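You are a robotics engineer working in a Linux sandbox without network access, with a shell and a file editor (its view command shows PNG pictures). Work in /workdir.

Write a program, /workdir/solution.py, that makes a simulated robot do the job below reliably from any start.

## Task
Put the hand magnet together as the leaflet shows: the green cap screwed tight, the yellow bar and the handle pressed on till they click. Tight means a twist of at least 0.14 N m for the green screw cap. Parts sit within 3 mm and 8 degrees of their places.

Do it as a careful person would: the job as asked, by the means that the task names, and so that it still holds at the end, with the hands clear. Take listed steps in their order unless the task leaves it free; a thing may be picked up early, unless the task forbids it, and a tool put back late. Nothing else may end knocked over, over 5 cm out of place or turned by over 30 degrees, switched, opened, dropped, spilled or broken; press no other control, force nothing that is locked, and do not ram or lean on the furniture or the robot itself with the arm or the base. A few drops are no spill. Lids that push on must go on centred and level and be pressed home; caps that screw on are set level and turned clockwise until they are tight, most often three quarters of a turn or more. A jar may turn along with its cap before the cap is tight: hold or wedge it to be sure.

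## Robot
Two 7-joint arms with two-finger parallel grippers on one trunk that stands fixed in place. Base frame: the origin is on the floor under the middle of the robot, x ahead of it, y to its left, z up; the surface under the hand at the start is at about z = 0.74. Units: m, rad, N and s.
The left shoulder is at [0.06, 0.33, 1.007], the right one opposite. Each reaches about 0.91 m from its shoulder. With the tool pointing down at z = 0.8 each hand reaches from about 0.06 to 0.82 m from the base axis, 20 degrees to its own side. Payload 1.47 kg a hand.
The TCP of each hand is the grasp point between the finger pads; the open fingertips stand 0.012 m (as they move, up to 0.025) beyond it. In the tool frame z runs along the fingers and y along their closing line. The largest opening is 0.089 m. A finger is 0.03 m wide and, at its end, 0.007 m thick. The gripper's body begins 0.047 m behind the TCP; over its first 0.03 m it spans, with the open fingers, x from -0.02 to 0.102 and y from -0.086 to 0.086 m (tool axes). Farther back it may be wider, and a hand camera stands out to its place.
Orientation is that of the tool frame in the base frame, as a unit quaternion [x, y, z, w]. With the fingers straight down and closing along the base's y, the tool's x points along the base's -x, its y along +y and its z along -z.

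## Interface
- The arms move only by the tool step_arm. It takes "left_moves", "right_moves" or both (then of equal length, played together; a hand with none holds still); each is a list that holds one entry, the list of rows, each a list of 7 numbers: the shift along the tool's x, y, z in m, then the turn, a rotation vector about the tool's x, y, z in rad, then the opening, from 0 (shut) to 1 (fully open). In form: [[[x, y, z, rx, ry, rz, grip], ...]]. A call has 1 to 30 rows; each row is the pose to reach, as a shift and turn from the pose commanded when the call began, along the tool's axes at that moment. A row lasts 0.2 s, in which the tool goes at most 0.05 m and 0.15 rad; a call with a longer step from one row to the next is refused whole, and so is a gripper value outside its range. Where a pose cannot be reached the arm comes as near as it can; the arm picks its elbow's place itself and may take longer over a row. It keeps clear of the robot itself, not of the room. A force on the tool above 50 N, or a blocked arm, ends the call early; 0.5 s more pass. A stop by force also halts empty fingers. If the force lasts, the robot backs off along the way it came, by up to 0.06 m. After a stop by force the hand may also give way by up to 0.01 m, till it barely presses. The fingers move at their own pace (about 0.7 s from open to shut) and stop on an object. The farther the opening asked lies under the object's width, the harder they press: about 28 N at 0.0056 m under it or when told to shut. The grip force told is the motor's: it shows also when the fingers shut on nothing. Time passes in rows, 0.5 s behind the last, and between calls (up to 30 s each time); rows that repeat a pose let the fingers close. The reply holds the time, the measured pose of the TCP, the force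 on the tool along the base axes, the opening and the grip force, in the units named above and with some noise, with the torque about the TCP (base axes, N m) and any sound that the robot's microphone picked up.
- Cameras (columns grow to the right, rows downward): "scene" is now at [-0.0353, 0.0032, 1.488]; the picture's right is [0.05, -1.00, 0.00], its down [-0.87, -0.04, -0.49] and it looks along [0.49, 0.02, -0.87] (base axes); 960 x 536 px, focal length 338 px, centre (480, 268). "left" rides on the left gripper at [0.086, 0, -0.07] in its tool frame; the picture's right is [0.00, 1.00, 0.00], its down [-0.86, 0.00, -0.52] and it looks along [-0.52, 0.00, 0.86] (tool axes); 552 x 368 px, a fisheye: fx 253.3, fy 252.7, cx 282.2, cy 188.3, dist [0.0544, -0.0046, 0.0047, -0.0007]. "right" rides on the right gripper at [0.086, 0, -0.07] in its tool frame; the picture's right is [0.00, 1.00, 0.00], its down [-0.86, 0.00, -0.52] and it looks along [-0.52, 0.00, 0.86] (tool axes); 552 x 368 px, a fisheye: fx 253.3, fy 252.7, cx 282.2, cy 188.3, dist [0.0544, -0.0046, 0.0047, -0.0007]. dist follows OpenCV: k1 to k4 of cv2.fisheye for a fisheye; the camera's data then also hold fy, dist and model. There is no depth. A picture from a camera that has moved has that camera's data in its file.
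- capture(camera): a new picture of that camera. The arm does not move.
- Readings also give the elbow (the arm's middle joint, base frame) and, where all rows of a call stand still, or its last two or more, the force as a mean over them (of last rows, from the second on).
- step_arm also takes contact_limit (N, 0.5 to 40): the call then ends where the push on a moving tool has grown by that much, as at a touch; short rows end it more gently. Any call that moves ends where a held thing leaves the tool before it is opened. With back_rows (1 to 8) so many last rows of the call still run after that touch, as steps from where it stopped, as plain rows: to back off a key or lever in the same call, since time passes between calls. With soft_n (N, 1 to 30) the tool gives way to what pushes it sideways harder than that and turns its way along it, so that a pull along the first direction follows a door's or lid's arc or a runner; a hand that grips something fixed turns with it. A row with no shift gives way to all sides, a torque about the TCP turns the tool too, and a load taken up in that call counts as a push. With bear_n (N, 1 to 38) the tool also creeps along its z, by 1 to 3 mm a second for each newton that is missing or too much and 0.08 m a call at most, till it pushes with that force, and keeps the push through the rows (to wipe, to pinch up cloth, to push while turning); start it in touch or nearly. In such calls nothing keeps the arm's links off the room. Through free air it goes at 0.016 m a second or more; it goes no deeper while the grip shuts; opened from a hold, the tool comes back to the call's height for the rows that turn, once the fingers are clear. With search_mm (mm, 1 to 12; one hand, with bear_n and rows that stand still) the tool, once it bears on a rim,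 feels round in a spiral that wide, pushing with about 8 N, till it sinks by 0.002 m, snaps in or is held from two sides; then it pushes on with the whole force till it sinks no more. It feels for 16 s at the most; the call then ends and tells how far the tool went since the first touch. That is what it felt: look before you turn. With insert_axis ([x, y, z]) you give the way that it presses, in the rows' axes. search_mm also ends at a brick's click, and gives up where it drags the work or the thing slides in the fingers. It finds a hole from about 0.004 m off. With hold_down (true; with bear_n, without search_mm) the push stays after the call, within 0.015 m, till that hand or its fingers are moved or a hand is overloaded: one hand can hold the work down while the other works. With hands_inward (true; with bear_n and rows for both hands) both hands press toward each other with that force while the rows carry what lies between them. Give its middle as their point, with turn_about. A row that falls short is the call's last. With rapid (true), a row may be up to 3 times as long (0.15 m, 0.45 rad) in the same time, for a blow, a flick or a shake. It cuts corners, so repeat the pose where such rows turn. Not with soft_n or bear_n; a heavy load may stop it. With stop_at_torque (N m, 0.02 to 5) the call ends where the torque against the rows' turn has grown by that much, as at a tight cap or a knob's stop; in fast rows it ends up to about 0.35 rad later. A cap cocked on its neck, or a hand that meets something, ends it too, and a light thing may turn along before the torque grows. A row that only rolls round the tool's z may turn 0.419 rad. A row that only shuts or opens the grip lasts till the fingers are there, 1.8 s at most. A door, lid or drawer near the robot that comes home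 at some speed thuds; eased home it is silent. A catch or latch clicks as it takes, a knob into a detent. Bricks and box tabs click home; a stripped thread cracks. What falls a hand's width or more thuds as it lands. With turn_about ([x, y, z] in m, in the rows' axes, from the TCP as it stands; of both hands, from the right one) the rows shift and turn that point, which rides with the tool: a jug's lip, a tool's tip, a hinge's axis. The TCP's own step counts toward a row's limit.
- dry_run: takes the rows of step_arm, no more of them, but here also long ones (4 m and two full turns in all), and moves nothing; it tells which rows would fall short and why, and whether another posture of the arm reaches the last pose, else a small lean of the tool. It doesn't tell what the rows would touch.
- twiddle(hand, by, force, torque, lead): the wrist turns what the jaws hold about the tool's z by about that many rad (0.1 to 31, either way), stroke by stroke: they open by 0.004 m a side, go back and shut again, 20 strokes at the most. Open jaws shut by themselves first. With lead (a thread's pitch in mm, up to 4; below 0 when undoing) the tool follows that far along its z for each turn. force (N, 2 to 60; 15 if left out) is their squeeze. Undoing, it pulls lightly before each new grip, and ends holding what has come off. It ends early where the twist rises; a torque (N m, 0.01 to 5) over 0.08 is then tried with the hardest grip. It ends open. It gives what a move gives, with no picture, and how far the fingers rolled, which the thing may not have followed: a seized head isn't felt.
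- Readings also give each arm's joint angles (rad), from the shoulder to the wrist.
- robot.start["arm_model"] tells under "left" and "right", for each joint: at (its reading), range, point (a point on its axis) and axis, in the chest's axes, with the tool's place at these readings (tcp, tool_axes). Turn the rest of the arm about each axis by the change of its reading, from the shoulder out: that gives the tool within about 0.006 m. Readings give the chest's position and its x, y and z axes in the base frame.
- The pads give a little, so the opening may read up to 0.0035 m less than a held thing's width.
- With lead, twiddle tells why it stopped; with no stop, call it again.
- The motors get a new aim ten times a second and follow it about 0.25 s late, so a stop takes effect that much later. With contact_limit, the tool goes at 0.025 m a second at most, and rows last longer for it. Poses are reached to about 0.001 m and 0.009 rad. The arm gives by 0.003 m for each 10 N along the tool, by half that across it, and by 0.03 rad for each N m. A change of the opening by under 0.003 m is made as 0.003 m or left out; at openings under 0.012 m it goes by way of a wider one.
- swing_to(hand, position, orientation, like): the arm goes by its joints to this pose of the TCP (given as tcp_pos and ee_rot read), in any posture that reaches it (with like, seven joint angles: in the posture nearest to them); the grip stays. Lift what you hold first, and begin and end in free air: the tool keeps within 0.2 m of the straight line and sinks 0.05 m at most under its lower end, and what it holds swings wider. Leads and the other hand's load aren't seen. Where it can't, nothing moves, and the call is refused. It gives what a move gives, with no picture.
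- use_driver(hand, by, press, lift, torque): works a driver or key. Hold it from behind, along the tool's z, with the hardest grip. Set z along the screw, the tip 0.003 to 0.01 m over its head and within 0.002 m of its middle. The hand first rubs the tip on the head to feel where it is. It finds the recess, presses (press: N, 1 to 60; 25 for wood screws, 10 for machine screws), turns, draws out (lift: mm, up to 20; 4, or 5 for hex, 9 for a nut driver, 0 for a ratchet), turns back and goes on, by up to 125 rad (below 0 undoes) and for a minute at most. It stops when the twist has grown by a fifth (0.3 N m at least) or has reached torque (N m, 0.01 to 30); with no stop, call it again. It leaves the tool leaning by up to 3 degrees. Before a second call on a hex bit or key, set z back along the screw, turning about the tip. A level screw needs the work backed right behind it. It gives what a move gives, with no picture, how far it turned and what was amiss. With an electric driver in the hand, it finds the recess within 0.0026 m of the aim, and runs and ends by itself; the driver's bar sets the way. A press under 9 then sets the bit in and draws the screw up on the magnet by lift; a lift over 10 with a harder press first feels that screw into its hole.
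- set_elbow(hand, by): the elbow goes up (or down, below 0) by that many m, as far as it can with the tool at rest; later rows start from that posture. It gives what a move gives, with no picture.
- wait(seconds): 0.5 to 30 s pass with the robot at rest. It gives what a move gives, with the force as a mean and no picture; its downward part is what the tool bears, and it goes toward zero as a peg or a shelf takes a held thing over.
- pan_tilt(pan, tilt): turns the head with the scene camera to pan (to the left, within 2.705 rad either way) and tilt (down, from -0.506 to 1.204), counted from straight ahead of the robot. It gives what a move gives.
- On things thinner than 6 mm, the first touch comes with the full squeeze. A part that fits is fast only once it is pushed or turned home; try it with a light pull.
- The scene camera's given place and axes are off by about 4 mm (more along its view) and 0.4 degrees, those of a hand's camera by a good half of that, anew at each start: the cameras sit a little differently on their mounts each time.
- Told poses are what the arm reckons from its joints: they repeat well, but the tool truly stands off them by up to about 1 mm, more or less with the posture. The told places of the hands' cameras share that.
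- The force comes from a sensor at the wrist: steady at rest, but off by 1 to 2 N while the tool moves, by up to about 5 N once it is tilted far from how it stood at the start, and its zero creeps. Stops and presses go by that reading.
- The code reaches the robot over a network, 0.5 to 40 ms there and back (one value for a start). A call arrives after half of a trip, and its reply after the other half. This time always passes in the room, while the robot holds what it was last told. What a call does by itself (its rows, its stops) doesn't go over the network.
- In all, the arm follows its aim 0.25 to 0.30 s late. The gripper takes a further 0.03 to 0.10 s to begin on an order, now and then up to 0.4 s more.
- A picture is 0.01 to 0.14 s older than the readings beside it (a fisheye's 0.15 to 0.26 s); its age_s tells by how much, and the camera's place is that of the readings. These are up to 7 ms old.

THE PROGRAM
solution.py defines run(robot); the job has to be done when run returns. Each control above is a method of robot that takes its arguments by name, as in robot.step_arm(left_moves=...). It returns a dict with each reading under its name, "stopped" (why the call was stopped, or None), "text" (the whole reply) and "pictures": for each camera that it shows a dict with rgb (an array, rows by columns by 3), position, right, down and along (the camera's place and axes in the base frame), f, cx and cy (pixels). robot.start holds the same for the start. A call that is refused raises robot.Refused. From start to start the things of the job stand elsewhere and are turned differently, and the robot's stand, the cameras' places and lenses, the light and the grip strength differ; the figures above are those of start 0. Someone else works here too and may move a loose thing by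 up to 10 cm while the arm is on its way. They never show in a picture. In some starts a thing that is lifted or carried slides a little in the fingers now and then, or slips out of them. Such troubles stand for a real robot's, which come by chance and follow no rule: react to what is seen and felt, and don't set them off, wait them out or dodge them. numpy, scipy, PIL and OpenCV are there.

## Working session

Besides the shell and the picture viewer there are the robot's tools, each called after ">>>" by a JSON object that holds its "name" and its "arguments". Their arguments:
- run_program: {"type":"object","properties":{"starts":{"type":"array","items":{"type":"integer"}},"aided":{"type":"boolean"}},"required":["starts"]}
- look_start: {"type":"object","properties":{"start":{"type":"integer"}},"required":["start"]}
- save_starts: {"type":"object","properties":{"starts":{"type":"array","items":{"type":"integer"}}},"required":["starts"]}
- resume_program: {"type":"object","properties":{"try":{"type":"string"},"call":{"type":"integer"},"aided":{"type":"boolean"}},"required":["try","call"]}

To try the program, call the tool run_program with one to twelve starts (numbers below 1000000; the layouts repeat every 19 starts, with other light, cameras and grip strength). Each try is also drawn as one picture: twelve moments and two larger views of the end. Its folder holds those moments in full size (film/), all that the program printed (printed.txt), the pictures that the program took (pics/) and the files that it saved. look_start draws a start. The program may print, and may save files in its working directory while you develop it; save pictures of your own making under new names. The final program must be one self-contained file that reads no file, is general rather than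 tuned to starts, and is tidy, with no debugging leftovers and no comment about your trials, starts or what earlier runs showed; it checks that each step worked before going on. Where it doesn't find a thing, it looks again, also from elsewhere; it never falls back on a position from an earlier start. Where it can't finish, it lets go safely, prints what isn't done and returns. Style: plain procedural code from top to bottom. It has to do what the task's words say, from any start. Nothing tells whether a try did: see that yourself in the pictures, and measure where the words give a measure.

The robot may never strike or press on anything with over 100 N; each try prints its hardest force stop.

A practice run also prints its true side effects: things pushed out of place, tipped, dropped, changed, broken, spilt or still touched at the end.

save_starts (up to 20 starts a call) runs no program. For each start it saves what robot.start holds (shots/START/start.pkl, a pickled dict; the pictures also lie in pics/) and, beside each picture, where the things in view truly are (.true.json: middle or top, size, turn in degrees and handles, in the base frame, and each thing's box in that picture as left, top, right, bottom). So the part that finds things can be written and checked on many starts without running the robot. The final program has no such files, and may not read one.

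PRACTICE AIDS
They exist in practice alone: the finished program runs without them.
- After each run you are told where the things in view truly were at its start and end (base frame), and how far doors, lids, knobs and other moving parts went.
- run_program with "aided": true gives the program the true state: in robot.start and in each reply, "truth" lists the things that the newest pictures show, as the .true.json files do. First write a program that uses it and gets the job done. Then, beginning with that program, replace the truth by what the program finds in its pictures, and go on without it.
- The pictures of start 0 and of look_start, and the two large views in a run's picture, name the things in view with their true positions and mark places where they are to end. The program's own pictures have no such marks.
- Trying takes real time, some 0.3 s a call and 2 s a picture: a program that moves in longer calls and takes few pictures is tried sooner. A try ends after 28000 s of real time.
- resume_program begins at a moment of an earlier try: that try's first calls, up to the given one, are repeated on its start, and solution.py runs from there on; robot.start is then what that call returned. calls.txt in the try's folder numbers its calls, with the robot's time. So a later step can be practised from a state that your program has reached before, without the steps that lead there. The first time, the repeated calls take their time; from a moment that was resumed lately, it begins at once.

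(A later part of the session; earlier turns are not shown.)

```bash
cd /workdir && cat src/40_motion.py src/50_looking.py
```

```text
# ---------------------------------------------------------------- arms

FULL_OPENING = 0.0889
DOWN = turned(Y, 180)
EASY_JOINTS = np.array([0.5, -0.3, 0, 2.1, 0, 1.2, 0])
JOINT_WEIGHTS = np.array([0.3, 0.3, 1, 0.1, 0.3, 0.3, 0.02])

link = {}    # the robot, its last reply and the snaps heard
hands = {}   # by side: the arm's model, the pose and opening last asked for, its load, its corrections
where = {}   # the poses of the things that have been found
fitted = []  # the parts that are on or in the can


def arm_poses(side, joints):
    """For rows of joint angles: the tool's poses, the joints' axes and points on these."""
    model = hands[side]["model"]
    T, axes, anchors = np.tile(hands[side]["chest"], (len(joints), 1, 1)), [], []
    for angles, at, axis, point in zip(joints.T, model["at"], model["axis"], model["point"]):
        step = np.tile(np.eye(4), (len(joints), 1, 1))
        step[:, :3, :3] = Rotation.from_rotvec(np.outer(angles - at, unit(np.array(axis)))).as_matrix()
        step[:, :3, 3] = point - step[:, :3, :3] @ point
        T = T @ step
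        axes.append(T[:, :3, :3] @ axis)
        anchors.append(T[:, :3, :3] @ point + T[:, :3, 3])
    return T @ frame(*model["tool_axes"], model["tcp"]), np.stack(axes, 1), np.stack(anchors, 1)


def reach_for(side, goals, joints):
    """Joint angles for each goal, found from these, and how awkward they are (huge if out of reach)."""
    low, high = np.array(hands[side]["model"]["range"]).T
    for count in range(45):
        tools, axes, anchors = arm_poses(side, joints)
        error = np.c_[goals[:, :3, 3] - tools[:, :3, 3],
                      0.3 * turn_of(goals[:, :3, :3] @ tools[:, :3, :3].transpose(0, 2, 1))]
        J = np.concatenate([np.cross(axes, tools[:, None, :3, 3] - anchors), 0.3 * axes], 2)
        cramp = np.maximum(low + 0.45 - joints, 0) - np.maximum(joints - high + 0.45, 0)
        ease = (cramp - 0.3 * JOINT_WEIGHTS * (joints - EASY_JOINTS)) * (np.arange(7) < 6) * (count < 38)
        wanted = error[..., None] - J.transpose(0, 2, 1) @ ease[..., None]
        step = (J @ np.linalg.solve(J.transpose(0, 2, 1) @ J + 1e-4 * np.eye(6), wanted))[..., 0] + ease
        joints = joints + step / np.maximum(1, abs(step).max(1, keepdims=True) / 0.4)
        joints[:, :6] = np.clip(joints[:, :6], low[:6] + 0.05, high[:6] - 0.05)
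        joints[:, 6] = (joints[:, 6] + np.pi) % (2 * np.pi) - np.pi
    return joints, (np.square(joints - EASY_JOINTS) @ JOINT_WEIGHTS + 30 * np.square(cramp).sum(1)
                    + 1e3 * (np.linalg.norm(error, axis=1) > 0.002))


def postures(side, goals):
    """The easiest joint angles for each goal, and how awkward they are."""
    seeds = [[*EASY_JOINTS[:4], *wrist, 0] for wrist in ((0, 1.2), (1.3, 1), (-1.3, 1), (0, -0.6))]
    joints, cost = reach_for(side, np.repeat(goals, 4, 0), np.tile(seeds, (len(goals), 1)))
    best = 4 * np.arange(len(goals)) + cost.reshape(-1, 4).argmin(1)
    return joints[best], cost[best]


def wound_back(side, T, span):
    """T rolled about its z so that the wrist has room for a clockwise roll by span."""
    joints = postures(side, [T])[0][0]
    return T @ pose(turn=Z * (joints[6] * hands[side]["sign"] - span / 2))


def bench(*left_out):
    """The solids of the table and of all that is known to be on it."""
    return placed(TABLE, where["board"]) + [solid for name, T in where.items() if name not in left_out
                                            for solid in placed(MODELS[name]["solids"], T)]


def obstacles(*left_out):
    return bench(*left_out) + placed(LEAFLETS, where["board"]) + TRUNK if "board" in where else TRUNK


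def arm_clearance(side, joints, distance):
    """For rows of joint angles, how far forearm and wrist stay from the obstacles."""
    tools, _, anchors = arm_poses(side, joints)
    ends = np.stack([anchors[:, 3], anchors[:, 5], tools[:, :3, 3] - 0.25 * tools[:, :3, 2]], 1)
    share = np.linspace(0, 1, 10)[:, None, None, None]
    return distance(ends[:, :2] * share + ends[:, 1:] * (1 - share)).min((0, 2)) - 0.06


def hand_skin(width, load=()):
    return np.r_[skin([*fingers(width), *load], 0.006), skin(hand_body(width) + CAMERA_BODY, 0.015)]


def command(name, **arguments):
    link["reply"] = getattr(link["robot"], name)(**arguments)
    link["snaps"] += "snap" in str(link["reply"].get("heard"))
    log_call(name, arguments)  #DEV
    return link["reply"]


def reading(side, key):
    return np.array(link["reply"][f"{side}_{key}"])


def told_tool(side):
    return pose(reading(side, "tcp_pos"), Rotation.from_quat(reading(side, "ee_rot")).as_rotvec())


def tool(side):
    """The tool's pose, corrected by what its camera last saw of the board."""
    return hands[side]["drift"] @ told_tool(side)


def send(side, steps, **options):
    """Plays rows of shift and turn; tells whether they ran to their end."""
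    hand, last = hands[side], np.array(steps[-1])
    rows = [[*map(float, step), min(1.0, hand["width"] / FULL_OPENING)] for step in steps]
    stopped = command("step_arm", **{f"{side}_moves": [rows]}, **options)["stopped"]
    if stopped:
        last *= (np.linalg.inv(hand["aim"]) @ told_tool(side))[:3, 3] @ last[:3] / (last[:3] @ last[:3] + 1e-9)
    hand["aim"] = hand["aim"] @ pose(last[:3], last[3:])
    if "bear_n" in options or not alike(hand["aim"], told_tool(side), 0.002, 1.5):
        hand["aim"] = told_tool(side)
    return not stopped


def glide(side, T, pace=0.03, **options):
    """Moves the tool straight to T, by pace metres a row; tells whether it got there."""
    way = np.linalg.inv(hands[side]["drift"] @ hands[side]["aim"]) @ T
    if alike(way, np.eye(4), 0.0001, 0.05):
        return True
    count = int(min(30, 1 + max(np.linalg.norm(way[:3, 3]) / pace, np.linalg.norm(turn_of(way)) / 0.13)))
    steps = np.outer(np.arange(1, count + 1) / count, np.r_[way[:3, 3], turn_of(way)])
    return send(side, steps, **options) and alike(tool(side), T, 0.005, 3)


def set_fingers(side, width):
    if width != hands[side]["width"]:
        hands[side]["width"] = width
        send(side, np.zeros((2, 6)))


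def swing(side, T, joints):
    """Takes the arm by its joints to T, uncorrected; tells whether it got there."""
    try:
        command("swing_to", hand=side, position=T[:3, 3].tolist(), like=joints.tolist(),
                orientation=Rotation.from_matrix(T[:3, :3]).as_quat().tolist())
    except link["robot"].Refused:
        log("REFUSED swing", side, T[:3, 3], joints, reading(side, "joint angles"), traceback.format_exc().splitlines()[-1])  #DEV
        return False
    hands[side]["aim"] = T if alike(T, told_tool(side), 0.002, 1.5) else told_tool(side)
    return not link["reply"]["stopped"]


def travel(side, goal, joints=None):
    """Takes the tool and its load up over everything, across and down to the goal."""
    points, distance = hand_skin(reading(side, "opening"), hands[side]["load"]), distance_to(obstacles())
    top = max([BOARD_Z + 0.07] + [carry(T, MODELS[name]["skin"])[:, 2].max() for name, T in where.items()])
    seeds = np.array([reading(side, "joint angles"), postures(side, [goal])[0][0] if joints is None else joints])
    routes = []
    for level in top + np.array([0.03, 0.06, 0.1, 0.15]) + 0.1 * (len(where) < 4):
        ends = np.array([nudged(T, Z * max(0, level - carry(T, points)[:, 2].min())) for T in (tool(side), goal)])
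        (begin, end), cost = reach_for(side, ends, seeds)
        for bend in (0, 0.3, 0.6):
            middle = (begin + end) / 2 * (1 - bend) + EASY_JOINTS * bend
            path = np.r_[np.linspace(begin, middle, 12), np.linspace(middle, end, 12)]
            gap = min(distance(carry(arm_poses(side, path)[0], points)).min(),
                      arm_clearance(side, path, distance).min())
            routes.append((min(gap, 0.02) - (cost.max() > 500), ends, [middle, end] if bend else [end]))
    _, ends, stops = max(routes, key=first)
    if not alike(ends[0], tool(side), 0.005, 3) and not glide(side, ends[0]) and link["reply"]["stopped"]:
        return False
    for joints in stops:
        T = np.linalg.inv(hands[side]["drift"]) @ ends[1] if joints is stops[-1] else arm_poses(side, joints[None])[0][0]
        if not swing(side, T, joints):
            return False
    return alike(ends[1], goal, 0.001, 1) or glide(side, goal)


def park(side):
    sign = hands[side]["sign"]
    goal = pose((0.22, 0.55 * sign, 1.02)) @ turned(Z, 90 * sign) @ DOWN
    if not alike(tool(side), goal, 0.03, 10):
        travel(side, goal)


def make_way(side):
    park("left" if side == "right" else "right")


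# ---------------------------------------------------------------- looking

UPRIGHT = (0.003, 0.003, 1e-6, 1e-6, 1e-6, 1e-6)
RESTING = (0.01, 0.01, 0.0005, 0.003, 0.003, 0.2)
BENCH_SPOTS = grid(np.arange(-0.24, 0.13, 0.004), np.arange(-0.46, 0.46, 0.004), -0.004)
LOOKOUTS = [(-0.05, 0.15), (-0.05, -0.15), (-0.12, 0), (-0.08, 0.33), (-0.08, -0.33), (0.03, 0)]
EASIEST_FIRST = ("cap", "handle", "rod", "bar", "magnet", "buffer", "spring")

doubts = []  # names and places of finds that a closer look did not bear out


def take_picture(side):
    command("wait", seconds=0.5)
    picture = link["robot"].capture(camera=side)["pictures"][side]
    return picture, told_tool(side), float(reading(side, "opening"))


def registered(side, shot):
    """The view of a hand's picture, set right by the board in it; corrects the tool's pose too."""
    view, board = make_view(*shot, hands[side]["fix"]), where["board"]
    cover = bench("board")[1:] + placed(hands[side]["load"], shot[1])
    seen = fit(MODELS["board"], board, [view], (0.001,) * 3 + (0.003,) * 3, cover)
    hands[side]["drift"] = board @ np.linalg.inv(seen)
    view["pose"] = hands[side]["drift"] @ view["pose"]
    add_colours(view, board)
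    log_view(side, shot, view, cover)  #DEV
    return view


def look(side):
    return registered(side, take_picture(side))


def turn_and_look(side, spot):
    """Four pictures, a quarter turn apart, from over a spot on the bench."""
    make_way(side)
    set_fingers(side, 0.02)
    T = wound_back(side, pose((*spot[:2], 0.99 if "handle" in fitted else 0.93)) @ DOWN, 1.5 * np.pi)
    if not travel(side, T):
        return []
    shots = [take_picture(side)]
    for quarter in (90, 180, 270):
        glide(side, T @ turned(Z, quarter))
        shots.append(take_picture(side))
    return shots


def find_board():
    for side in hands:
        park(side)
    for pan, tilt in ((0, 1.0), (0.3, 0.85), (-0.3, 0.85), (0, 1.2)):
        command("pan_tilt", pan=pan, tilt=tilt)
        view = make_view(link["robot"].capture(camera="scene")["pictures"]["scene"])
        board = board_in(view)
        if edge_score(MODELS["board"], board, [view]) > 0.35:
            return board
    raise RuntimeError("the work board is not in sight")


def survey_board():
    """Finds board and can, calibrates both hands' cameras on them, and gives the views taken."""
    where["board"] = find_board()
    views = []
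    for (side, hand), lookout in zip(hands.items(), LOOKOUTS):
        shots = turn_and_look(side, carry(where["board"], np.array([*lookout, 0])))
        board, hand["fix"] = calibrate(where["board"], [make_view(*shot) for shot in shots], tool(side)[:3, 3])
        if not views:
            where["board"] = pose((*board[:2, 3], BOARD_Z), turn_of(board) * Z)
        views += [registered(side, shot) for shot in shots]
    where["can"] = fit(MODELS["can"], where["board"] @ CAN_SEAT, views, UPRIGHT, bench("can"))
    return views


def tidied(name, T):
    """A part's pose, set level where it is so within the fit's error. A round part gets a level x axis."""
    model = MODELS[name]
    T = T @ pose(model["middle"])
    if name in ("magnet", "buffer", "spring") and T[2, 2] < 0:
        T = T @ turned(X, 180)
    if model["round"]:
        T = T @ pose(turn=Z * np.arctan2(-T[2, 0], T[2, 1]))
    up = T[2, :3]
    level = unit(up * (abs(up) > 0.003 / model["extent"]))
    return T @ pose(turn=turn_between(level, up)) @ pose(-model["middle"])


def refit(name, T, views, slack):
    """Score and pose of a part that is expected at T, within a slack along the base axes."""
    model, cover = MODELS[name], bench(name)
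    T = fit(model, T, views, slack, cover, pose(carry(T, model["middle"])), (6, 4, 3, 2, 1.5, 1))
    return edge_score(model, T, views, cover), T


def missing():
    return [name for name in EASIEST_FIRST if name not in where]


def search_views(views, leniency=0.0):
    """Looks in these views for the parts whose places are not known."""
    for name in missing():
        places = [place for doubted, place in doubts if doubted == name]
        ruled_out = [box((-15, -15, -3), (15, 15, 3), T=pose(place)) for place in places
                     if sum(np.linalg.norm(place - other) < 0.01 for other in places) > 1]
        score, T = search(MODELS[name], views, carry(where["board"], BENCH_SPOTS), bench() + ruled_out)
        if score > (0.6 if name in ("cap", "magnet", "buffer") else 0.45) - leniency:
            T = tidied(name, T)
            near = [view for view, _ in best_layers(colour_layers(MODELS[name], views, bench()), T[:3, 3])]
            where[name] = refit(name, T, near, (0.003, 0.003, 0.003, 1e-6, 1e-6, 0.03))[1]
        log_part("search %.2f" % score, name, where.get(name, T))  #DEV


def find_missing():
    """Looks from one place after another for parts that are not where they were last seen."""
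    spots = [carry(where["board"], np.array([*lookout, 0])) for lookout in LOOKOUTS]
    spots = [place for name, place in doubts if name in missing()][-1:] + spots
    for leniency in (0, 0.15):
        for spot in spots:
            if not missing():
                return
            side = "left" if spot[1] > 0 else "right"
            search_views([registered(side, shot) for shot in turn_and_look(side, spot)], leniency)
        doubts.clear()
    if missing():
        raise RuntimeError(f"the {missing()[0]} is nowhere to be seen")


def doubt(name):
    doubts.append((name, carry(where.pop(name), MODELS[name]["middle"])))


def still_there(name, view):
    """Tells whether a part lies where it was last seen, and forgets neighbours that plainly don't."""
    for other in [other for other in EASIEST_FIRST if other in where and other not in (name, *fitted)]:
        model, T = MODELS[other], where[other]
        plain = len(in_sight(view, model, T, bench(other))[0]) > 0.3 * len(model["edges"])
        if plain and np.linalg.norm(T[:3, 3] - view["pose"][:3, 3]) < 0.25:
            log("neighbour", other, "%.2f" % refit(other, T, [view], RESTING)[0])  #DEV
            if refit(other, T, [view], RESTING)[0] < 0.2:
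                doubt(other)
    score, T = refit(name, where[name], [view], RESTING)
    log_part("there %.2f" % score, name, T)  #DEV
    if score < 0.3:
        doubt(name)
        return False
    same, where[name] = alike(T, where[name], 0.006, 8), T
    return same
```

```bash
cd /workdir && cat src/60_planning.py; cat build.py dev_hooks.py digest.py vw.py
```

```text
# ---------------------------------------------------------------- planning how to take and set a part

ALL_ROUND = range(0, 360, 15)

# Where a part may be gripped: a frame on it, its width there, and the headings of the closing line.
HOLDS = dict(
    rod=[(pose(Z * height), 0.0076, ALL_ROUND) for height in (0.094, 0.082, 0.07)],
    magnet=[(pose(Z * 0.0062), 0.0378, ALL_ROUND)],
    buffer=[(pose(Z * 0.0048), 0.028, ALL_ROUND)],
    spring=[(pose(Z * height), 0.0152, ALL_ROUND) for height in (0.024, 0.017)],
    cap=[(pose(Z * 0.0095), 0.0527, ALL_ROUND)],
    bar=[(pose(Z * 0.015), 0.0413, (90, 270)), (pose(Z * 0.015), 0.0166, (0, 180)),
         (pose(Z * 0.0103) @ turned(X, 90), 0.0195, (0, 180))],
    handle=[(pose(Z * 0.1053) @ turned(Y, 90), 0.0174, range(0, 360, 10))])

# Heights of a part's foot over the board: where it is looked at before it goes on, where it can
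# first meet the work, under which it is surely on, how low it is taken at most, and where it ends.
HEIGHTS = {name: dict(zip(("look", "entry", "on", "lowest", "seat"), BOARD_Z + np.array(mm) / 1e3))
           for name, mm in dict(rod=(88, 64, 52, 3, 6), magnet=(150, 110, 90, 56, 8.5),
                                buffer=(142, 110, 90, 56, 20.5), spring=(132, 110, 90, 40, 29.5),
                                cap=(178, 110, 67, 56, 54), bar=(132, 110, 105.5, 97, 101),
                                handle=(135, 71, 63, 52, 56)).items()}
STAND_OFF = 0.045
LOOSENING = 0.008
HOPELESS = -50


def merit_of(plan):
    return plan["merit"]


def on_can(height, heading=0):
    """The upright pose on the can's axis at this height."""
    return pose((*where["can"][:2, 3], height)) @ turned(Z, heading)


def deepen(name, tools, width, opening):
    """How deep the hold can lie between the pads for each tool pose; below 0 where they don't fit."""
    near = [solid for solid in bench(name) if distance_to([solid])(tools[:1, :3, 3])[0] < 0.08]
    ground = distance_to([solid for solid in near if solid.get("ground")] + TRUNK)
    things = distance_to([solid for solid in near if not solid.get("ground")] + TRUNK)
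    own = distance_to(placed(MODELS[name]["solids"], where[name]))
    shut, wide = (skin(fingers(w), 0.005) - Z * tip_reach(width) for w in (width, opening))
    depth = np.full(len(tools), 0.012)
    for _ in range(5):
        inner, outer = (carry(tools, points) + (depth[:, None] * tools[:, :3, 2])[:, None] for points in (shut, wide))
        lack = -np.min([ground(inner).min(1) - 0.0012, ground(outer).min(1) - 0.0012, own(outer).min(1) - 0.0015,
                        own(inner).min(1) + 0.0008, things(outer).min(1) - 0.003], 0)
        depth -= np.maximum(lack, 0) / -tools[:, 2, 2]
    return np.where(lack < 0.0004, depth, -1)


def grasps(name):
    """The ways in which the fingers fit round a part as it lies, each with its merit for taking
    the part and its fitness for setting it on: from above, in the camera's sight."""
    T, found = where[name], []
    for rank, (hold, width, headings) in enumerate(HOLDS[name]):
        tools = np.array([T @ hold @ turned(Z, heading) @ turned(Y, lean) @ DOWN
                          for heading in headings for lean in range(-180, 180, 15)])
        tools = tools[(tools[:, 2, 2] < -0.5) & (abs(tools[:, 2, 1]) < 0.65)]
        tools = tools[np.argsort(4 * tools[:, 2, 2] + 1.5 * tools[:, :3, 2] @ T[:3, 2])[:80]]
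        for spare, aside in itertools.product((0.016, 0.008), (0, -0.008, 0.008, -0.012, 0.012)):
            shifted = tools @ pose(X * aside)
            for U, depth in zip(shifted, deepen(name, shifted, width, width + spare) if len(tools) else []):
                grasp = np.linalg.inv(T) @ U @ pose(Z * (depth - tip_reach(width)))
                unfit = (grasp[2, 2] > 0.3 or (name == "bar" and abs(grasp[2, 1]) > 0.5)
                         or (name == "rod" and grasp[2, 0] > 0.1))
                fitness = 3 * ramp(unit(carry(grasp, EYE))[2], 0, 0.5) - 1.5 * grasp[2, 2] - 0.25 * rank - 100 * unfit
                merit = 3 * ramp(depth, 0, 0.007) - 4 * U[2, 2] + 80 * spare - (aside / 0.011) ** 2
                if depth > 0.001:
                    found.append(dict(merit=merit, fitness=fitness, grasp=grasp, point=hold[:3, 3],
                                      width=width, opening=width + spare))
    return found


def release_height(name, plan):
    """How low a part can be taken before the opened hand comes near the can or the board."""
    points = carry(plan["grasp"], hand_skin(plan["width"] + LOOSENING))
    distance = distance_to(bench(*[part for part in HOLDS if part not in fitted]))
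    for height in HEIGHTS[name]["lowest"] + np.arange(0, 0.06, 0.0015):
        if distance(carry(on_can(height, plan.get("heading", 0)), points)).min() > 0.002:
            break
    return height


def room_and_ease(side, tools, widths, solids, solids_for_fingers):
    """For rows of tool poses that are passed in turn: the joints for the first, and a merit
    from the room round hand and arm and the ease of the posture, very low where it won't do."""
    distance = distance_to(solids)
    finger_distance = distance_to([solid for solid in solids_for_fingers if not solid.get("ground")])
    tips = np.array([skin(fingers(width), 0.006) for width in widths])
    body = np.array([skin(hand_body(width) + CAMERA_BODY, 0.015) for width in widths])
    (joints, cost), gap = postures(side, tools[:, 0]), np.ones(len(tools))
    for goals in tools.transpose(1, 0, 2, 3):
        reached, awkward = reach_for(side, goals, joints)
        cost = np.maximum(cost, awkward + 1e3 * (abs(reached - joints)[:, :6].max(1) > 1))
        gap = np.min([gap, finger_distance(carry(goals, tips)).min(1), distance(carry(goals, body)).min(1) - 0.003,
                      arm_clearance(side, reached, distance) / 2], 0)
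    return joints, 2 * ramp(gap, 0, 0.012) - 0.3 * cost - 100 * (gap < 0.002)


def backed_off(T):
    return [T @ pose(-Z * back) for back in (STAND_OFF, STAND_OFF / 2, 0)]


def final_heading():
    """Bar and handle end up along the board's length."""
    return np.degrees(turn_of(where["board"])[2]) + 90


def with_setting(name, plan):
    """The plan with the best heading from which to set the part on the can."""
    heights, headings = HEIGHTS[name], final_heading() + np.array(ALL_ROUND)
    low = max(release_height(name, plan), heights["seat"])
    tools = np.array([[on_can(heights["look"], heading) @ plan["grasp"],
                       *backed_off(on_can(low, heading) @ plan["grasp"])] for heading in headings])
    joints, merit = room_and_ease(plan["side"], tools, [plan["width"] + LOOSENING],
                                  obstacles(name), obstacles(name, "can", *fitted))
    merit += (name in ("bar", "handle")) * abs(np.cos(np.radians(ALL_ROUND)))
    best = merit.argmax()
    return dict(plan, heading=headings[best], set_joints=joints[best],
                merit=plan["merit"] + merit[best] - 100 * (low > heights["on"]) - 15 * (low - heights["seat"]))


def plan_for(name, failed, setting):
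    """The best way to take a part, with the way to set it on the can if asked; or None."""
    options = [dict(plan, merit=plan["merit"] + setting * plan["fitness"]
                    - 2 * sum(alike(plan["grasp"], grasp, 0.006, 25) for grasp in failed)) for plan in grasps(name)]
    options = sorted((plan for plan in options if plan["merit"] > HOPELESS), key=merit_of, reverse=True)
    for start in range(0, min(len(options), 300), 50):
        batch, plans = options[start:start + 50], []
        tools = np.array([backed_off(where[name] @ plan["grasp"]) for plan in batch])
        for side in hands:
            joints, merits = room_and_ease(side, tools, [plan["opening"] for plan in batch], obstacles(), obstacles(name))
            takes = [dict(plan, side=side, joints=angles, merit=plan["merit"] + merit)
                     for plan, angles, merit in zip(batch, joints, merits) if merit > HOPELESS]
            plans += [with_setting(name, plan) if setting else plan for plan in sorted(takes, key=merit_of)[-3:]]
        if plans and max(map(merit_of, plans)) > HOPELESS:
            return max(plans, key=merit_of)
    return None


def free_place(name, plan):
    """Where on the board a held part can be laid down, a quarter turn round from how it lay."""
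    lays, points = [], MODELS[name]["skin"]
    for quarter in (90, -90):
        lay = turned(Z, quarter) @ plan["lay"]
        low, high = carry(lay, points).min(0), carry(lay, points).max(0)
        spots = carry(where["board"], grid(np.linspace(-0.06, 0.06, 5), np.linspace(-0.2, 0.2, 15), 0))
        lays += [pose(spot - low * Z - (low + high) / 2 * (X + Y)) @ lay for spot in spots.reshape(-1, 3)]
    lays = np.array(lays)
    room = distance_to(bench()[2:])(carry(lays, points)).min(1)
    tools = np.array([backed_off(lay @ plan["grasp"]) for lay in lays])
    merit = room_and_ease(plan["side"], tools, [plan["opening"]], obstacles(), obstacles())[1]
    return lays[np.argmax(merit + 6 * ramp(room, 0, 0.04))]
"""build.py dev [state.pkl ...] | final"""
import sys,glob
src='\n\n'.join(open(f).read().rstrip('\n')+'\n' for f in sorted(glob.glob('/workdir/src/*.py')))
if sys.argv[1]=='final':
    out=[]
    for l in src.split('\n'):
        if l.endswith('#DEV'): continue
        if l.endswith('  #UNDENT'): l=l[4:-9]
        out.append(l)
    src='\n'.join(out)
else:
    src+=open('/workdir/dev_hooks.py').read()+'\nRESUME=%r\n'%[open(f,'rb').read() for f in sys.argv[2:]]
open('/workdir/solution.py','w').write(src)
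compile(src,'solution.py','exec'); print(len(src.split('\n')),'lines')


# ================================================================ dev hooks
import pickle, time, traceback, os, glob
DEV = dict(truth={}, calls=0, views=[], marks=[], t0=time.time())
TRUE_NAMES = dict(cap='green screw cap', handle='bow handle', rod='brass pull rod', bar='yellow release bar', magnet='ring magnet', buffer='buffer ring', spring='return spring', can='magnet can')
TRUE_MID = dict(cap=.008, handle=.0572, rod=.052, bar=.010, magnet=.006, buffer=.0045, spring=.0165, can=.031)
np.set_printoptions(precision=2, suppress=True, linewidth=250)


def log(*a):
    with open('log.txt', 'a') as f:
        print(*a, file=f)


def log_way(T):
    return '%s%s' % (np.round(T[:3, 3] * 1e3, 1), np.round(np.degrees(turn_of(T)), 1))


def log_call(name, a):
    r = link['reply']; DEV['calls'] += 1
    side = a.get('hand') or ('left' if 'left_moves' in a else 'right' if 'right_moves' in a else None)
    if side:
        opts = {k: v for k, v in a.items() if k in ('contact_limit', 'bear_n', 'stop_at_torque', 'search_mm', 'soft_n')}
        log('    #%d %.0fs %s %s' % (DEV['calls'], r['clock'], name, side), opts or '', np.round(reading(side, 'tcp_pos') * 1e3, 1), 'F', r[side + '_force'], 'T', r[side + '_wrist_torque'],
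            'w', r[side + '_opening'], r[side + '_finger_force'], r.get('heard') or '', (r['stopped'] or '')[:110], np.round(reading(side, 'joint angles'), 1) if name == 'swing_to' else '')


def log_view(side, shot, view, cover):
    d = hands[side]['drift']
    DEV['views'].append(dict(side=side, shot=shot, pose=view['pose'], fix=hands[side]['fix'], where=dict(where), load=hands[side]['load'], marks=[]))
    log('  view', len(DEV['views']) - 1, side, 'drift', (carry(d, shot[1][:3, 3]) - shot[1][:3, 3]) * 1e3, np.degrees(turn_of(d)), 'board %.2f n %d' % (edge_score(MODELS['board'], where['board'], [view], cover), len(in_sight(view, MODELS['board'], where['board'], cover)[0])))


def log_part(tag, name, T):
    t = DEV['truth'].get(TRUE_NAMES[name]); c = carry(T, TRUE_MID[name] * Z); tilt = np.degrees(np.arccos(np.clip(T[2, 2], -1, 1)))
    if DEV['views']: DEV['views'][-1]['marks'].append((tag, name, T))
    log(tag, name, np.round(c * 1e3, 1), 'tilt %.1f yaw %.1f' % (tilt, np.degrees(np.arctan2(T[1, 0], T[0, 0]))), '' if t is None else 'ERR %s true tilt %s yaw %s' % (np.round((c - t['centre']) * 1e3, 1), t['tilt'], t['yaw']))


def log_plan(name, p):
    if p is None: return log('PLAN', name, None)
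    U = where[name] @ p['grasp']; g = p['grasp']; pt = carry(np.linalg.inv(g), p['point'])
    log('PLAN', name, p['side'], 'merit %.1f pick lean %.0f place lean %.0f cam up %.2f heading %.0f open %.3f depth %.1f aside %.1f hold %.3f low %.3f' % (
        p['merit'], np.degrees(np.arccos(min(1, -U[2, 2]))), np.degrees(np.arccos(min(1, -g[2, 2]))), g[2, 0], p.get('heading', -999), p['opening'], (tip_reach(p['width']) - pt[2]) * 1e3, pt[0] * 1e3, p['point'][2], release_height(name, p)), p['joints'], p.get('set_joints'))


def log_trouble():
    log(traceback.format_exc())


def checkpoint(name):
    log('=====', name, 'after call', DEV['calls'], 'real %.0fs' % (time.time() - DEV['t0']))
    pickle.dump(dict(where=where, fitted=fitted, hands=hands, doubts=doubts, calls=DEV['calls'], clock=link['reply']['clock'], tcp=link['reply']['left_tcp_pos']), open('state_%s.pkl' % name, 'wb'))


def restore(robot):
    real = robot.capture
    def capture(camera):
        r = real(camera=camera); DEV['calls'] += 1
        t = r.get('truth')
        if t: DEV['truth'].update({x['name']: x for x in (t['things'] if isinstance(t, dict) else t)})
        return r
    robot.capture = capture
    if robot.start['clock'] < 1: return False
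    for s in RESUME:
        s = pickle.loads(s)
        if abs(s['clock'] - robot.start['clock']) < 0.3:
            where.update(s['where']); fitted.extend(s['fitted']); hands.update(s['hands']); doubts.extend(s['doubts']); DEV['calls'] = s['calls']
            return True
    raise ValueError('no state for clock %s' % robot.start['clock'])


def log_end():
    log('END real %.0fs' % (time.time() - DEV['t0']), fitted)


_run = run
def run(robot):
    try:
        _run(robot)
    except Exception:
        log_trouble(); raise
    finally:
        for v in DEV['views']:
            p = v['shot'][0]; v['shot'] = (dict(p, rgb=cv2.imencode('.png', np.asarray(p['rgb']))[1]), *v['shot'][1:])
        pickle.dump(DEV['views'], open('views.pkl', 'wb'))
"""digest.py RUN [starts]: one line per part with what happened"""
import sys,glob,re,os
run=sys.argv[1]
ds=sorted(glob.glob(f'runs/{run}_start*'),key=lambda d:int(d.split('start')[1]))
if len(sys.argv)>2: ds=[d for d in ds if d.split('start')[1] in sys.argv[2:]]
for d in ds:
    s=int(d.split('start')[1]); print('---',s,'layout',s%19)
    if not os.path.exists(d+'/log.txt'): continue
    cur=[]
    for l in open(d+'/log.txt'):
        w=l.split()
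        if not w: continue
        if l.startswith('====='): 
            if cur: print('  ',' '.join(cur))
            cur=[w[1].upper()+'@'+w[4]]
        elif l.startswith('PLAN'):
            if w[2]=='None': cur.append('NOPLAN')
            else: cur.append('[%s %s/%s%s]'%(w[2][0],w[7],w[10],'' if w[15]!='-999' else ' aside'))
        elif l.startswith('search'): cur.append('s:%s%s'%(w[2][:3],w[1][1:]))
        elif l.startswith('there') and float(w[1])<.45: cur.append('there'+w[1][1:])
        elif l.startswith('neighbour') and float(w[2])<.3: cur.append('nb:%s%s'%(w[1][:3],w[2][1:]))
        elif l.startswith('in hand'):
            a,b=map(float,re.findall(r'[\d.]+',l.split(']')[0])); 
            if max(a,b)<.45 or b>a+.08: cur.append('hand%.2f/%.2f'%(a,b))
        elif l.startswith('goal') and float(w[1])<.4: cur.append('goal'+w[1][1:])
        elif l.startswith('thread'): cur.append('t'+w[5][2:5])
        elif l.startswith('sitting') and w[2] not in ('magnet','buffer'): cur.append('sit'+w[1][1:])
        elif l.startswith('ring'): cur.append('ring%.1f/%.1f/%.2f'%tuple(map(float,w[2:5])))
        elif l.startswith('over'): cur.append('cap'+re.search(r'([\d.]+) *\] tilt ([\d.]+)',l).expand(r'\1/\2'))
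        elif l.startswith('heading'): cur.append('h%.0f'%float(w[2]))
        elif l.startswith(('LOST','REFUSED','unsnapped','Runtime','NOTE')): cur.append(w[0] if w[0]!='NOTE' else '_'.join(w[1:]))
        elif l.startswith('    #'):
            if ' snap' in l: cur.append('SNAP'+''.join(re.findall(r"bear_n': (\d+)",l)))
            for k in ('thud','crack','click','clatter'):
                if k in l: cur.append(k.upper())
            if 'stopped' in l and 'the torque' in l: cur.append('TQ')
            elif 'stopped' in l and 'changed by as much' not in l: cur.append('STOP(%s)'%l.split('stopped')[1].strip()[:70])
        elif l.startswith('END'): cur.append('END'+w[2])
    print('  ',' '.join(cur))
# vw.py RUN_startS idx [idx...] [z=zoom] -> v.png overlays of logged views
from dev import *
def getviews(run):
    V=pickle.load(open(f'/workdir/runs/{run}/views.pkl','rb'))
    for v in V:
        p=v['shot'][0]; v['shot']=(dict(p,rgb=cv2.imdecode(p['rgb'],1)),*v['shot'][1:])
    return V
def mk(v):
    w=make_view(*v['shot'],v['fix']); w['pose']=v['pose']; where.clear(); where.update(v['where']); add_colours(w,where['board']); return w
if __name__=='__main__':
    V=getviews(sys.argv[1]); ims=[]; crop=[int(a[2:]) for a in sys.argv if a.startswith('c=')]
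    for i in [int(a) for a in sys.argv[2:] if '=' not in a]:
        v=V[i]; w=mk(v); items=[carry(T,in_sight(w,MODELS[n],T,bench(n))[0]) for tag,n,T in v['marks']]
        if crop: im=draw(w,items,zoom=520/crop[0],size=crop[0],at=None if sum(map(len,items)) else v['shot'][1][:3,3])
        else: im=draw(w,items+[carry(where['board'],in_sight(w,MODELS['board'],where['board'],bench('board')[1:])[0])],zoom=1.4)
        ims.append(label(im,'%d '%i+' '.join(t+' '+n for t,n,_ in v['marks'])))
    sheet(ims,min(len(ims),3 if crop else 2))
```

```bash
cd /workdir && cat src/70_job.py
```

```text
# ---------------------------------------------------------------- taking and setting parts

ORDER = ("rod", "magnet", "buffer", "spring", "cap", "bar", "handle")
IN_HAND = (0.003, 0.001, 0.003, 0.01, 0.1, 0.005)
ON_CAN = (0.003, 0.003, 0.003, 0.03, 0.03, 0.1)
SET_ON = (0.002, 0.002, 0.0005, 0.01, 0.01, 0.1)
INNER = ("magnet", "buffer", "spring")
CAP_WIDTH = 0.0527
TIGHT = 0.18

# Height of the top over the foot, width there, and how far down the fingers take it to turn it.
TOPS = dict(bar=(0.02, 0.0166, 0.008), handle=(0.114, 0.0174, 0.014))

# Offsets of the aim, toward the camera and across, for when a part meets the work.
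OFFSETS = np.array([(0, 0), (0, 0), (1, 0), (-1, 0), (0, 1), (0, -1), (2, 0), (-2, 0),
                    (1.3, 1.3), (-1.3, -1.3), (-1.3, 1.3), (1.3, -1.3), (3, 0), (-3, 0)]) * 0.0011


def holding(plan):
    return -0.004 < reading(plan["side"], "opening") - plan["width"] < 0.003


def let_go(side, width):
    """Opens the fingers a little and draws the hand back along them."""
    set_fingers(side, width + LOOSENING)
    hands[side]["load"] = []
    glide(side, backed_off(tool(side))[0], pace=0.012)


def take(name, plan):
    """Grips a part where it lies; tells whether the hand has it."""
    side = plan["side"]
    make_way(side)
    set_fingers(side, plan["opening"])
    if not (travel(side, backed_off(where[name] @ plan["grasp"])[0], plan["joints"]) and still_there(name, look(side))):
        return False
    glide(side, where[name] @ plan["grasp"], pace=0.003, contact_limit=4)
    if still_there(name, look(side)) and alike(tool(side), where[name] @ plan["grasp"], 0.004, 4):
        offset = (np.linalg.inv(where[name] @ plan["grasp"]) @ tool(side))[:3, 3]
        glide(side, tool(side) @ pose(-offset * Y))
        set_fingers(side, 0)
        if holding(plan):
            plan.update(grasp=plan["grasp"] @ pose(offset * (X + Z)), lay=where.pop(name))
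            hands[side]["load"] = placed(MODELS[name]["solids"], np.linalg.inv(plan["grasp"]))
            return True
        doubt(name)
    let_go(side, plan["opening"] - LOOSENING)
    return False


def lay_aside(name, plan):
    """Lays a held part down on a free piece of the board."""
    side, lay = plan["side"], free_place(name, plan)
    if travel(side, nudged(lay @ plan["grasp"], 0.03 * Z)):
        glide(side, lay @ plan["grasp"], pace=0.002, contact_limit=3)
    let_go(side, plan["opening"] - LOOSENING)
    doubts.append((name, lay[:3, 3]))


def receiver(name):
    """The thing that a part goes on or into, and the middle of its top."""
    goal = dict(rod="can", handle="cap").get(name, "rod")
    return goal, carry(where[goal], Z * MODELS[goal]["skin"][:, 2].max())


def beside_load(name, side, T):
    """T, shifted so that the held part doesn't hide the thing that it goes on."""
    toward = unit((carry(T, EYE) - receiver(name)[1]) * (X + Y))
    for shift in (0, 0.012, 0.024, 0.036, -0.03, -0.06):
        sight = np.linspace(carry(T, EYE) + shift * toward, receiver(name)[1], 40)
        if distance_to(placed(hands[side]["load"], nudged(T, shift * toward)))(sight).min() > 0.005:
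            return nudged(T, shift * toward)
    return T


def take_aim(name, plan):
    """Sees how the part sits in the hand and where the thing stands that it goes on. Gives the
    tool's pose in the part's frame, and how far off the can's axis the part has to go."""
    side, model, goal = plan["side"], MODELS[name], receiver(name)[0]
    view = look(side)
    T = tool(side) @ np.linalg.inv(plan["grasp"])
    axes = pose(carry(T, plan["point"]), turn_of(tool(side)))
    kept = fit(model, T, [view], np.array(IN_HAND) / 8, bench(), axes, (2, 1.5, 1))
    slid = fit(model, T, [view], IN_HAND, bench(), axes, (8, 6, 4, 3, 2, 1.5, 1))
    scores = [edge_score(model, U, [view], bench()) for U in (kept, slid)]
    log("in hand", name, np.round(scores, 2), *[log_way(np.linalg.inv(axes) @ U @ np.linalg.inv(T) @ axes) for U in (kept, slid)])  #DEV
    T = slid if scores[1] > scores[0] + 0.08 else kept
    log_part("held", name, T)  #DEV
    hands[side]["load"] = placed(model["solids"], np.linalg.inv(tool(side)) @ T)
    cover = bench(goal) + placed(model["solids"], T)
    seen = fit(MODELS[goal], where[goal], [view], UPRIGHT, cover)
    log_part("goal %.2f" % edge_score(MODELS[goal], seen, [view], cover), goal, seen)  #DEV
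    if edge_score(MODELS[goal], seen, [view], cover) > 0.3:
        where[goal] = seen
    return np.linalg.inv(T) @ tool(side), where[goal][:3, 3] - on_can(where[goal][2, 3])[:3, 3]


def set_on(name, plan):
    """Takes the held part to the can and lowers it into place; tells whether it went on."""
    side, heights, grasp, aside = plan["side"], HEIGHTS[name], plan["grasp"], np.zeros(3)

    def at(height, shift):
        return nudged(on_can(height, plan["heading"]), shift) @ grasp

    if not travel(side, at(heights["look"], aside), plan["set_joints"]):
        return False
    for ahead, across in OFFSETS:
        for _ in range(3):
            glide(side, at(heights["look"], aside), pace=0.015)
            glide(side, beside_load(name, side, at(heights["look"], aside)))
            if not holding(plan):
                return False
            before, (grasp, aside) = grasp, take_aim(name, plan)
            if alike(before, grasp, 0.005, 3):
                break
        sideways = unit(np.cross(Z, carry(at(0, 0), EYE) - on_can(0)[:3, 3]))
        shift = aside + ahead * np.cross(sideways, Z) + across * sideways
        low = release_height(name, dict(plan, grasp=grasp))
        glide(side, at(heights["look"], shift))
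        glide(side, at(heights["entry"] + 0.015, shift), pace=0.005, contact_limit=4)
        glide(side, at(max(low, heights["on"] - 0.012), shift), pace=0.0015, contact_limit=3)
        foot = (tool(side) @ np.linalg.inv(grasp))[2, 3]
        log("thread", name, ahead, across, "foot %.4f low %.4f" % (foot, low))  #DEV
        if foot < heights["on"] and holding(plan):
            if not link["reply"]["stopped"]:
                glide(side, at(low, shift * (name not in INNER)), pace=0.002, contact_limit=3)
            return True
    return False


def colour_at(view, colour, points):
    return np.median(sample(view["colours"][colour], project(view, points)[None]))


def seated(name, plan):
    """Looks at the can from above; tells whether the part has come to its seat there."""
    side, seat = plan["side"], on_can(HEIGHTS[name]["seat"], plan["heading"])
    set_fingers(side, 0.066)
    travel(side, wound_back(side, on_can(0.98 if name == "handle" else 0.92) @ DOWN, 4.5 * (name == "cap")))
    view = look(side)
    score, T = refit(name, seat, [view], ON_CAN)
    log_part("sitting %.2f" % score, name, T)  #DEV
    there = score > 0.3 and alike(T, seat, 0.011, 20)
    if name in ("magnet", "buffer"):
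        shaft = where["rod"][:3, 3] + np.outer((0.04, 0.045, 0.05, 0.055), Z)
        ring = seat[:3, 3] + 0.01 * Z + np.outer((-0.011, -0.009, 0.009, 0.011), view["pose"][:3, 0])
        log("ring", name, colour_at(view, "yellow", shaft), colour_at(view, "yellow", ring), np.median(sample(view["light"], project(view, ring)[None])))  #DEV
        there = colour_at(view, "yellow" if name == "magnet" else "black", ring) < 0.5
        if colour_at(view, "yellow", shaft) < 0.3:
            where[name] = refit(name, on_can(BOARD_Z + 0.064), [view], ON_CAN)[1]
            return False
    if there:
        where[name] = seat if name in INNER else pose((*T[:2, 3], seat[2, 3]), turn_of(T) * Z)
        if name in ("rod", "cap", *INNER):
            where["rod"] = fit(MODELS["rod"], where["rod"], [view], UPRIGHT, bench("rod"))
    return there


def bear(side, force, shift=(0, 0, 0)):
    """Pushes along the fingers with this force, and keeps pushing after the call."""
    return send(side, [[*(shift @ tool(side)[:3, :3]), 0, 0, 0]] * 8, bear_n=force)


def roll(side, angle, pace, **options):
    count = int(np.ceil(abs(angle) / pace))
    return send(side, np.outer(np.arange(1, count + 1) / count, [0, 0, 0, 0, 0, angle]), **options)


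def over_cap(side):
    """Looks at the cap from above; gives its pose and the tool's pose for a stroke on it."""
    above = wound_back(side, where["cap"] @ pose(Z * 0.06) @ DOWN, 4.5)
    set_fingers(side, CAP_WIDTH + 0.014)
    travel(side, above)
    score, cap = refit("cap", where["cap"], [look(side)], ON_CAN)
    log_part("over %.2f" % score, "cap", cap)  #DEV
    where["cap"] = pose((*cap[:2, 3], HEIGHTS["cap"]["seat"]))
    return cap, pose(cap[:3, 3] + Z * (0.0045 + tip_reach(CAP_WIDTH)), turn_of(above))


def cap_stroke(side, grip):
    """Turns the cap clockwise, bearing down so that the can can't turn along; tells whether it got tight."""
    glide(side, grip, pace=0.004, contact_limit=4)
    set_fingers(side, 0)
    rest, twist, turn = reading(side, "wrist_torque")[2], 0, 0
    bear(side, 30)
    while twist < TIGHT and turn < 4.4:
        left = TIGHT + 0.05 - (reading(side, "wrist_torque")[2] - rest)
        free = roll(side, 1.5, 0.1, bear_n=30, stop_at_torque=float(max(0.02, left)))
        twist, turn = reading(side, "wrist_torque")[2] - rest if free else TIGHT, turn + 1.5
    bear(side, 1)
    set_fingers(side, CAP_WIDTH + 0.014)
    return twist >= TIGHT


def screw_cap(side):
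    """Screws the cap down; tells whether it is tight, level and at its seat."""
    cap, grip = over_cap(side)
    for _ in range(8):
        if not cap_stroke(side, grip):
            roll(side, -4.5, 0.4)
            grip[2, 3] = max(grip[2, 3] - 0.0014, HEIGHTS["cap"]["seat"] + 0.0045 + tip_reach(CAP_WIDTH))
            continue
        cap, grip = over_cap(side)
        if cap[2, 3] < HEIGHTS["cap"]["seat"] + 0.002 and cap[2, 2] > np.cos(np.radians(4)):
            return True
    return False


def turn_straight(name, side):
    """Turns the loosely set bar or handle along the board; tells whether it stands so."""
    top, width, depth = TOPS[name]
    for _ in range(4):
        heading = np.degrees(np.arctan2(where[name][1, 0], where[name][0, 0]))
        wrong = (final_heading() - heading + 90) % 180 - 90
        log("heading", name, wrong)  #DEV
        if abs(wrong) < 2.5:
            return True
        grips = np.array([where[name] @ pose(Z * (top - depth + tip_reach(width))) @ turned(Z, flip) @ DOWN
                          for flip in (0, 180)])
        grip = grips[abs(postures(side, grips @ turned(Z, -wrong / 2))[0][:, 6]).argmin()]
        set_fingers(side, width + 0.02)
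        travel(side, nudged(grip, 0.03 * Z))
        seen = refit(name, where[name], [look(side)], SET_ON)[1]
        log_part("to turn", name, seen)  #DEV
        turn = np.degrees(turn_of(seen @ np.linalg.inv(where[name]))[2])
        grip = nudged(grip, (seen - where[name])[:3, 3] * (X + Y)) @ turned(Z, -turn)
        glide(side, grip, pace=0.003, contact_limit=3)
        set_fingers(side, width - 0.002)
        glide(side, grip @ turned(Z, turn - wrong))
        let_go(side, width + 0.012)
        seen = refit(name, nudged(seen, 0, Z * np.radians(wrong - turn)), [look(side)], SET_ON)[1]
        log_part("turned", name, seen)  #DEV
        where[name] = pose((*seen[:2, 3], HEIGHTS[name]["seat"]), turn_of(seen) * Z)
    return False


def press_home(name, side):
    """Presses on the bar or handle with shut fingers, harder and harder; tells whether it snapped."""
    set_fingers(side, 0)
    presses = np.array([where[name] @ pose(Z * (TOPS[name][0] + tip_reach(0))) @ turned(Z, flip) @ DOWN
                        for flip in (0, 180)])
    press = presses[np.argmax(presses[:, :3, 0] @ tool(side)[:3, 0])]
    above = nudged(press, 0.015 * Z)
    if not (alike(tool(side), above, 0.04, 20) and glide(side, above)):
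        travel(side, above)
    glide(side, nudged(press, -0.006 * Z), pace=0.0015, contact_limit=2)
    touch, snaps = tool(side)[:3, 3], link["snaps"]
    for force in (10, 17, 24, 31, 38, 38):
        if link["snaps"] == snaps:
            bear(side, force, (touch - tool(side)[:3, 3] + 0.00015 * reading(side, "force")) * (X + Y))
    if link["snaps"] == snaps:
        send(side, np.outer((1, 2, 3, 3, 3), [0, 0, 0.001, 0, 0, 0]))
    glide(side, nudged(tool(side), 0.055 * Z), pace=0.005)
    return link["snaps"] > snaps


def click_on(name, side):
    """Sets the bar or handle straight and presses it home, looking afresh if it doesn't snap."""
    for _ in range(3):
        if turn_straight(name, side) and press_home(name, side):
            return True
        set_fingers(side, 0.05)
        seen = refit(name, where[name], [look(side)], SET_ON)[1]
        log_part("unsnapped", name, seen)  #DEV
        where[name] = pose((*seen[:2, 3], HEIGHTS[name]["seat"]), turn_of(seen) * Z)
    return False


def deliver(name, plan):
    """Brings a held part to its seat, or else lays it aside; tells whether it is seated."""
    side = plan["side"]
    if "heading" in plan and set_on(name, plan):
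        let_go(side, plan["width"])
        return seated(name, plan)
    if holding(plan):
        lay_aside(name, plan)
        return False
    hands[side]["load"] = []
    doubts.append((name, tool(side)[:3, 3]))
    log("LOST", name, tool(side)[:3, 3])  #DEV
    return "heading" in plan and seated(name, plan)


def put_on(name):
    """Gets a part from the bench onto the can; gives the hand that did it. Where it lies
    too awkwardly for that, it is first laid elsewhere."""
    failed = []
    for _ in range(10):
        find_missing()
        plan = plan_for(name, failed, True) or plan_for(name, failed, False)
        log_plan(name, plan)  #DEV
        if plan is None:
            doubt(name)
        elif not take(name, plan):
            failed.append(plan["grasp"])
        elif deliver(name, plan):
            fitted.append(name)
            return plan["side"]
    raise RuntimeError(f"the {name} could not be put on")


def start_up(robot):
    link.update(robot=robot, reply=robot.start, snaps=0)
    for state in (where, fitted, doubts):
        state.clear()
    for side, sign in (("left", 1), ("right", -1)):
        hands[side] = dict(model=robot.start["arm_model"][side], sign=sign, aim=told_tool(side), load=[],
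                           chest=frame(*robot.start["chest axes"], robot.start["chest position"]),
                           width=float(reading(side, "opening")), fix=np.eye(4), drift=np.eye(4))


def assemble():
    for name in ORDER:
        if name in fitted: continue  #DEV
        checkpoint(name)  #DEV
        side = put_on(name)
        if name == "cap" and not screw_cap(side):
            raise RuntimeError("the cap did not get tight")
        if name in ("bar", "handle") and not click_on(name, side):
            raise RuntimeError(f"the {name} did not click")


def run(robot):
    start_up(robot)
    try:
        if not restore(robot):  #DEV
            search_views(survey_board())  #UNDENT
        assemble()
    except (RuntimeError, robot.Refused) as trouble:
        print("Not done:", trouble)
        log_trouble()  #DEV
    for side in hands:
        park(side)
    log_end()  #DEV
```

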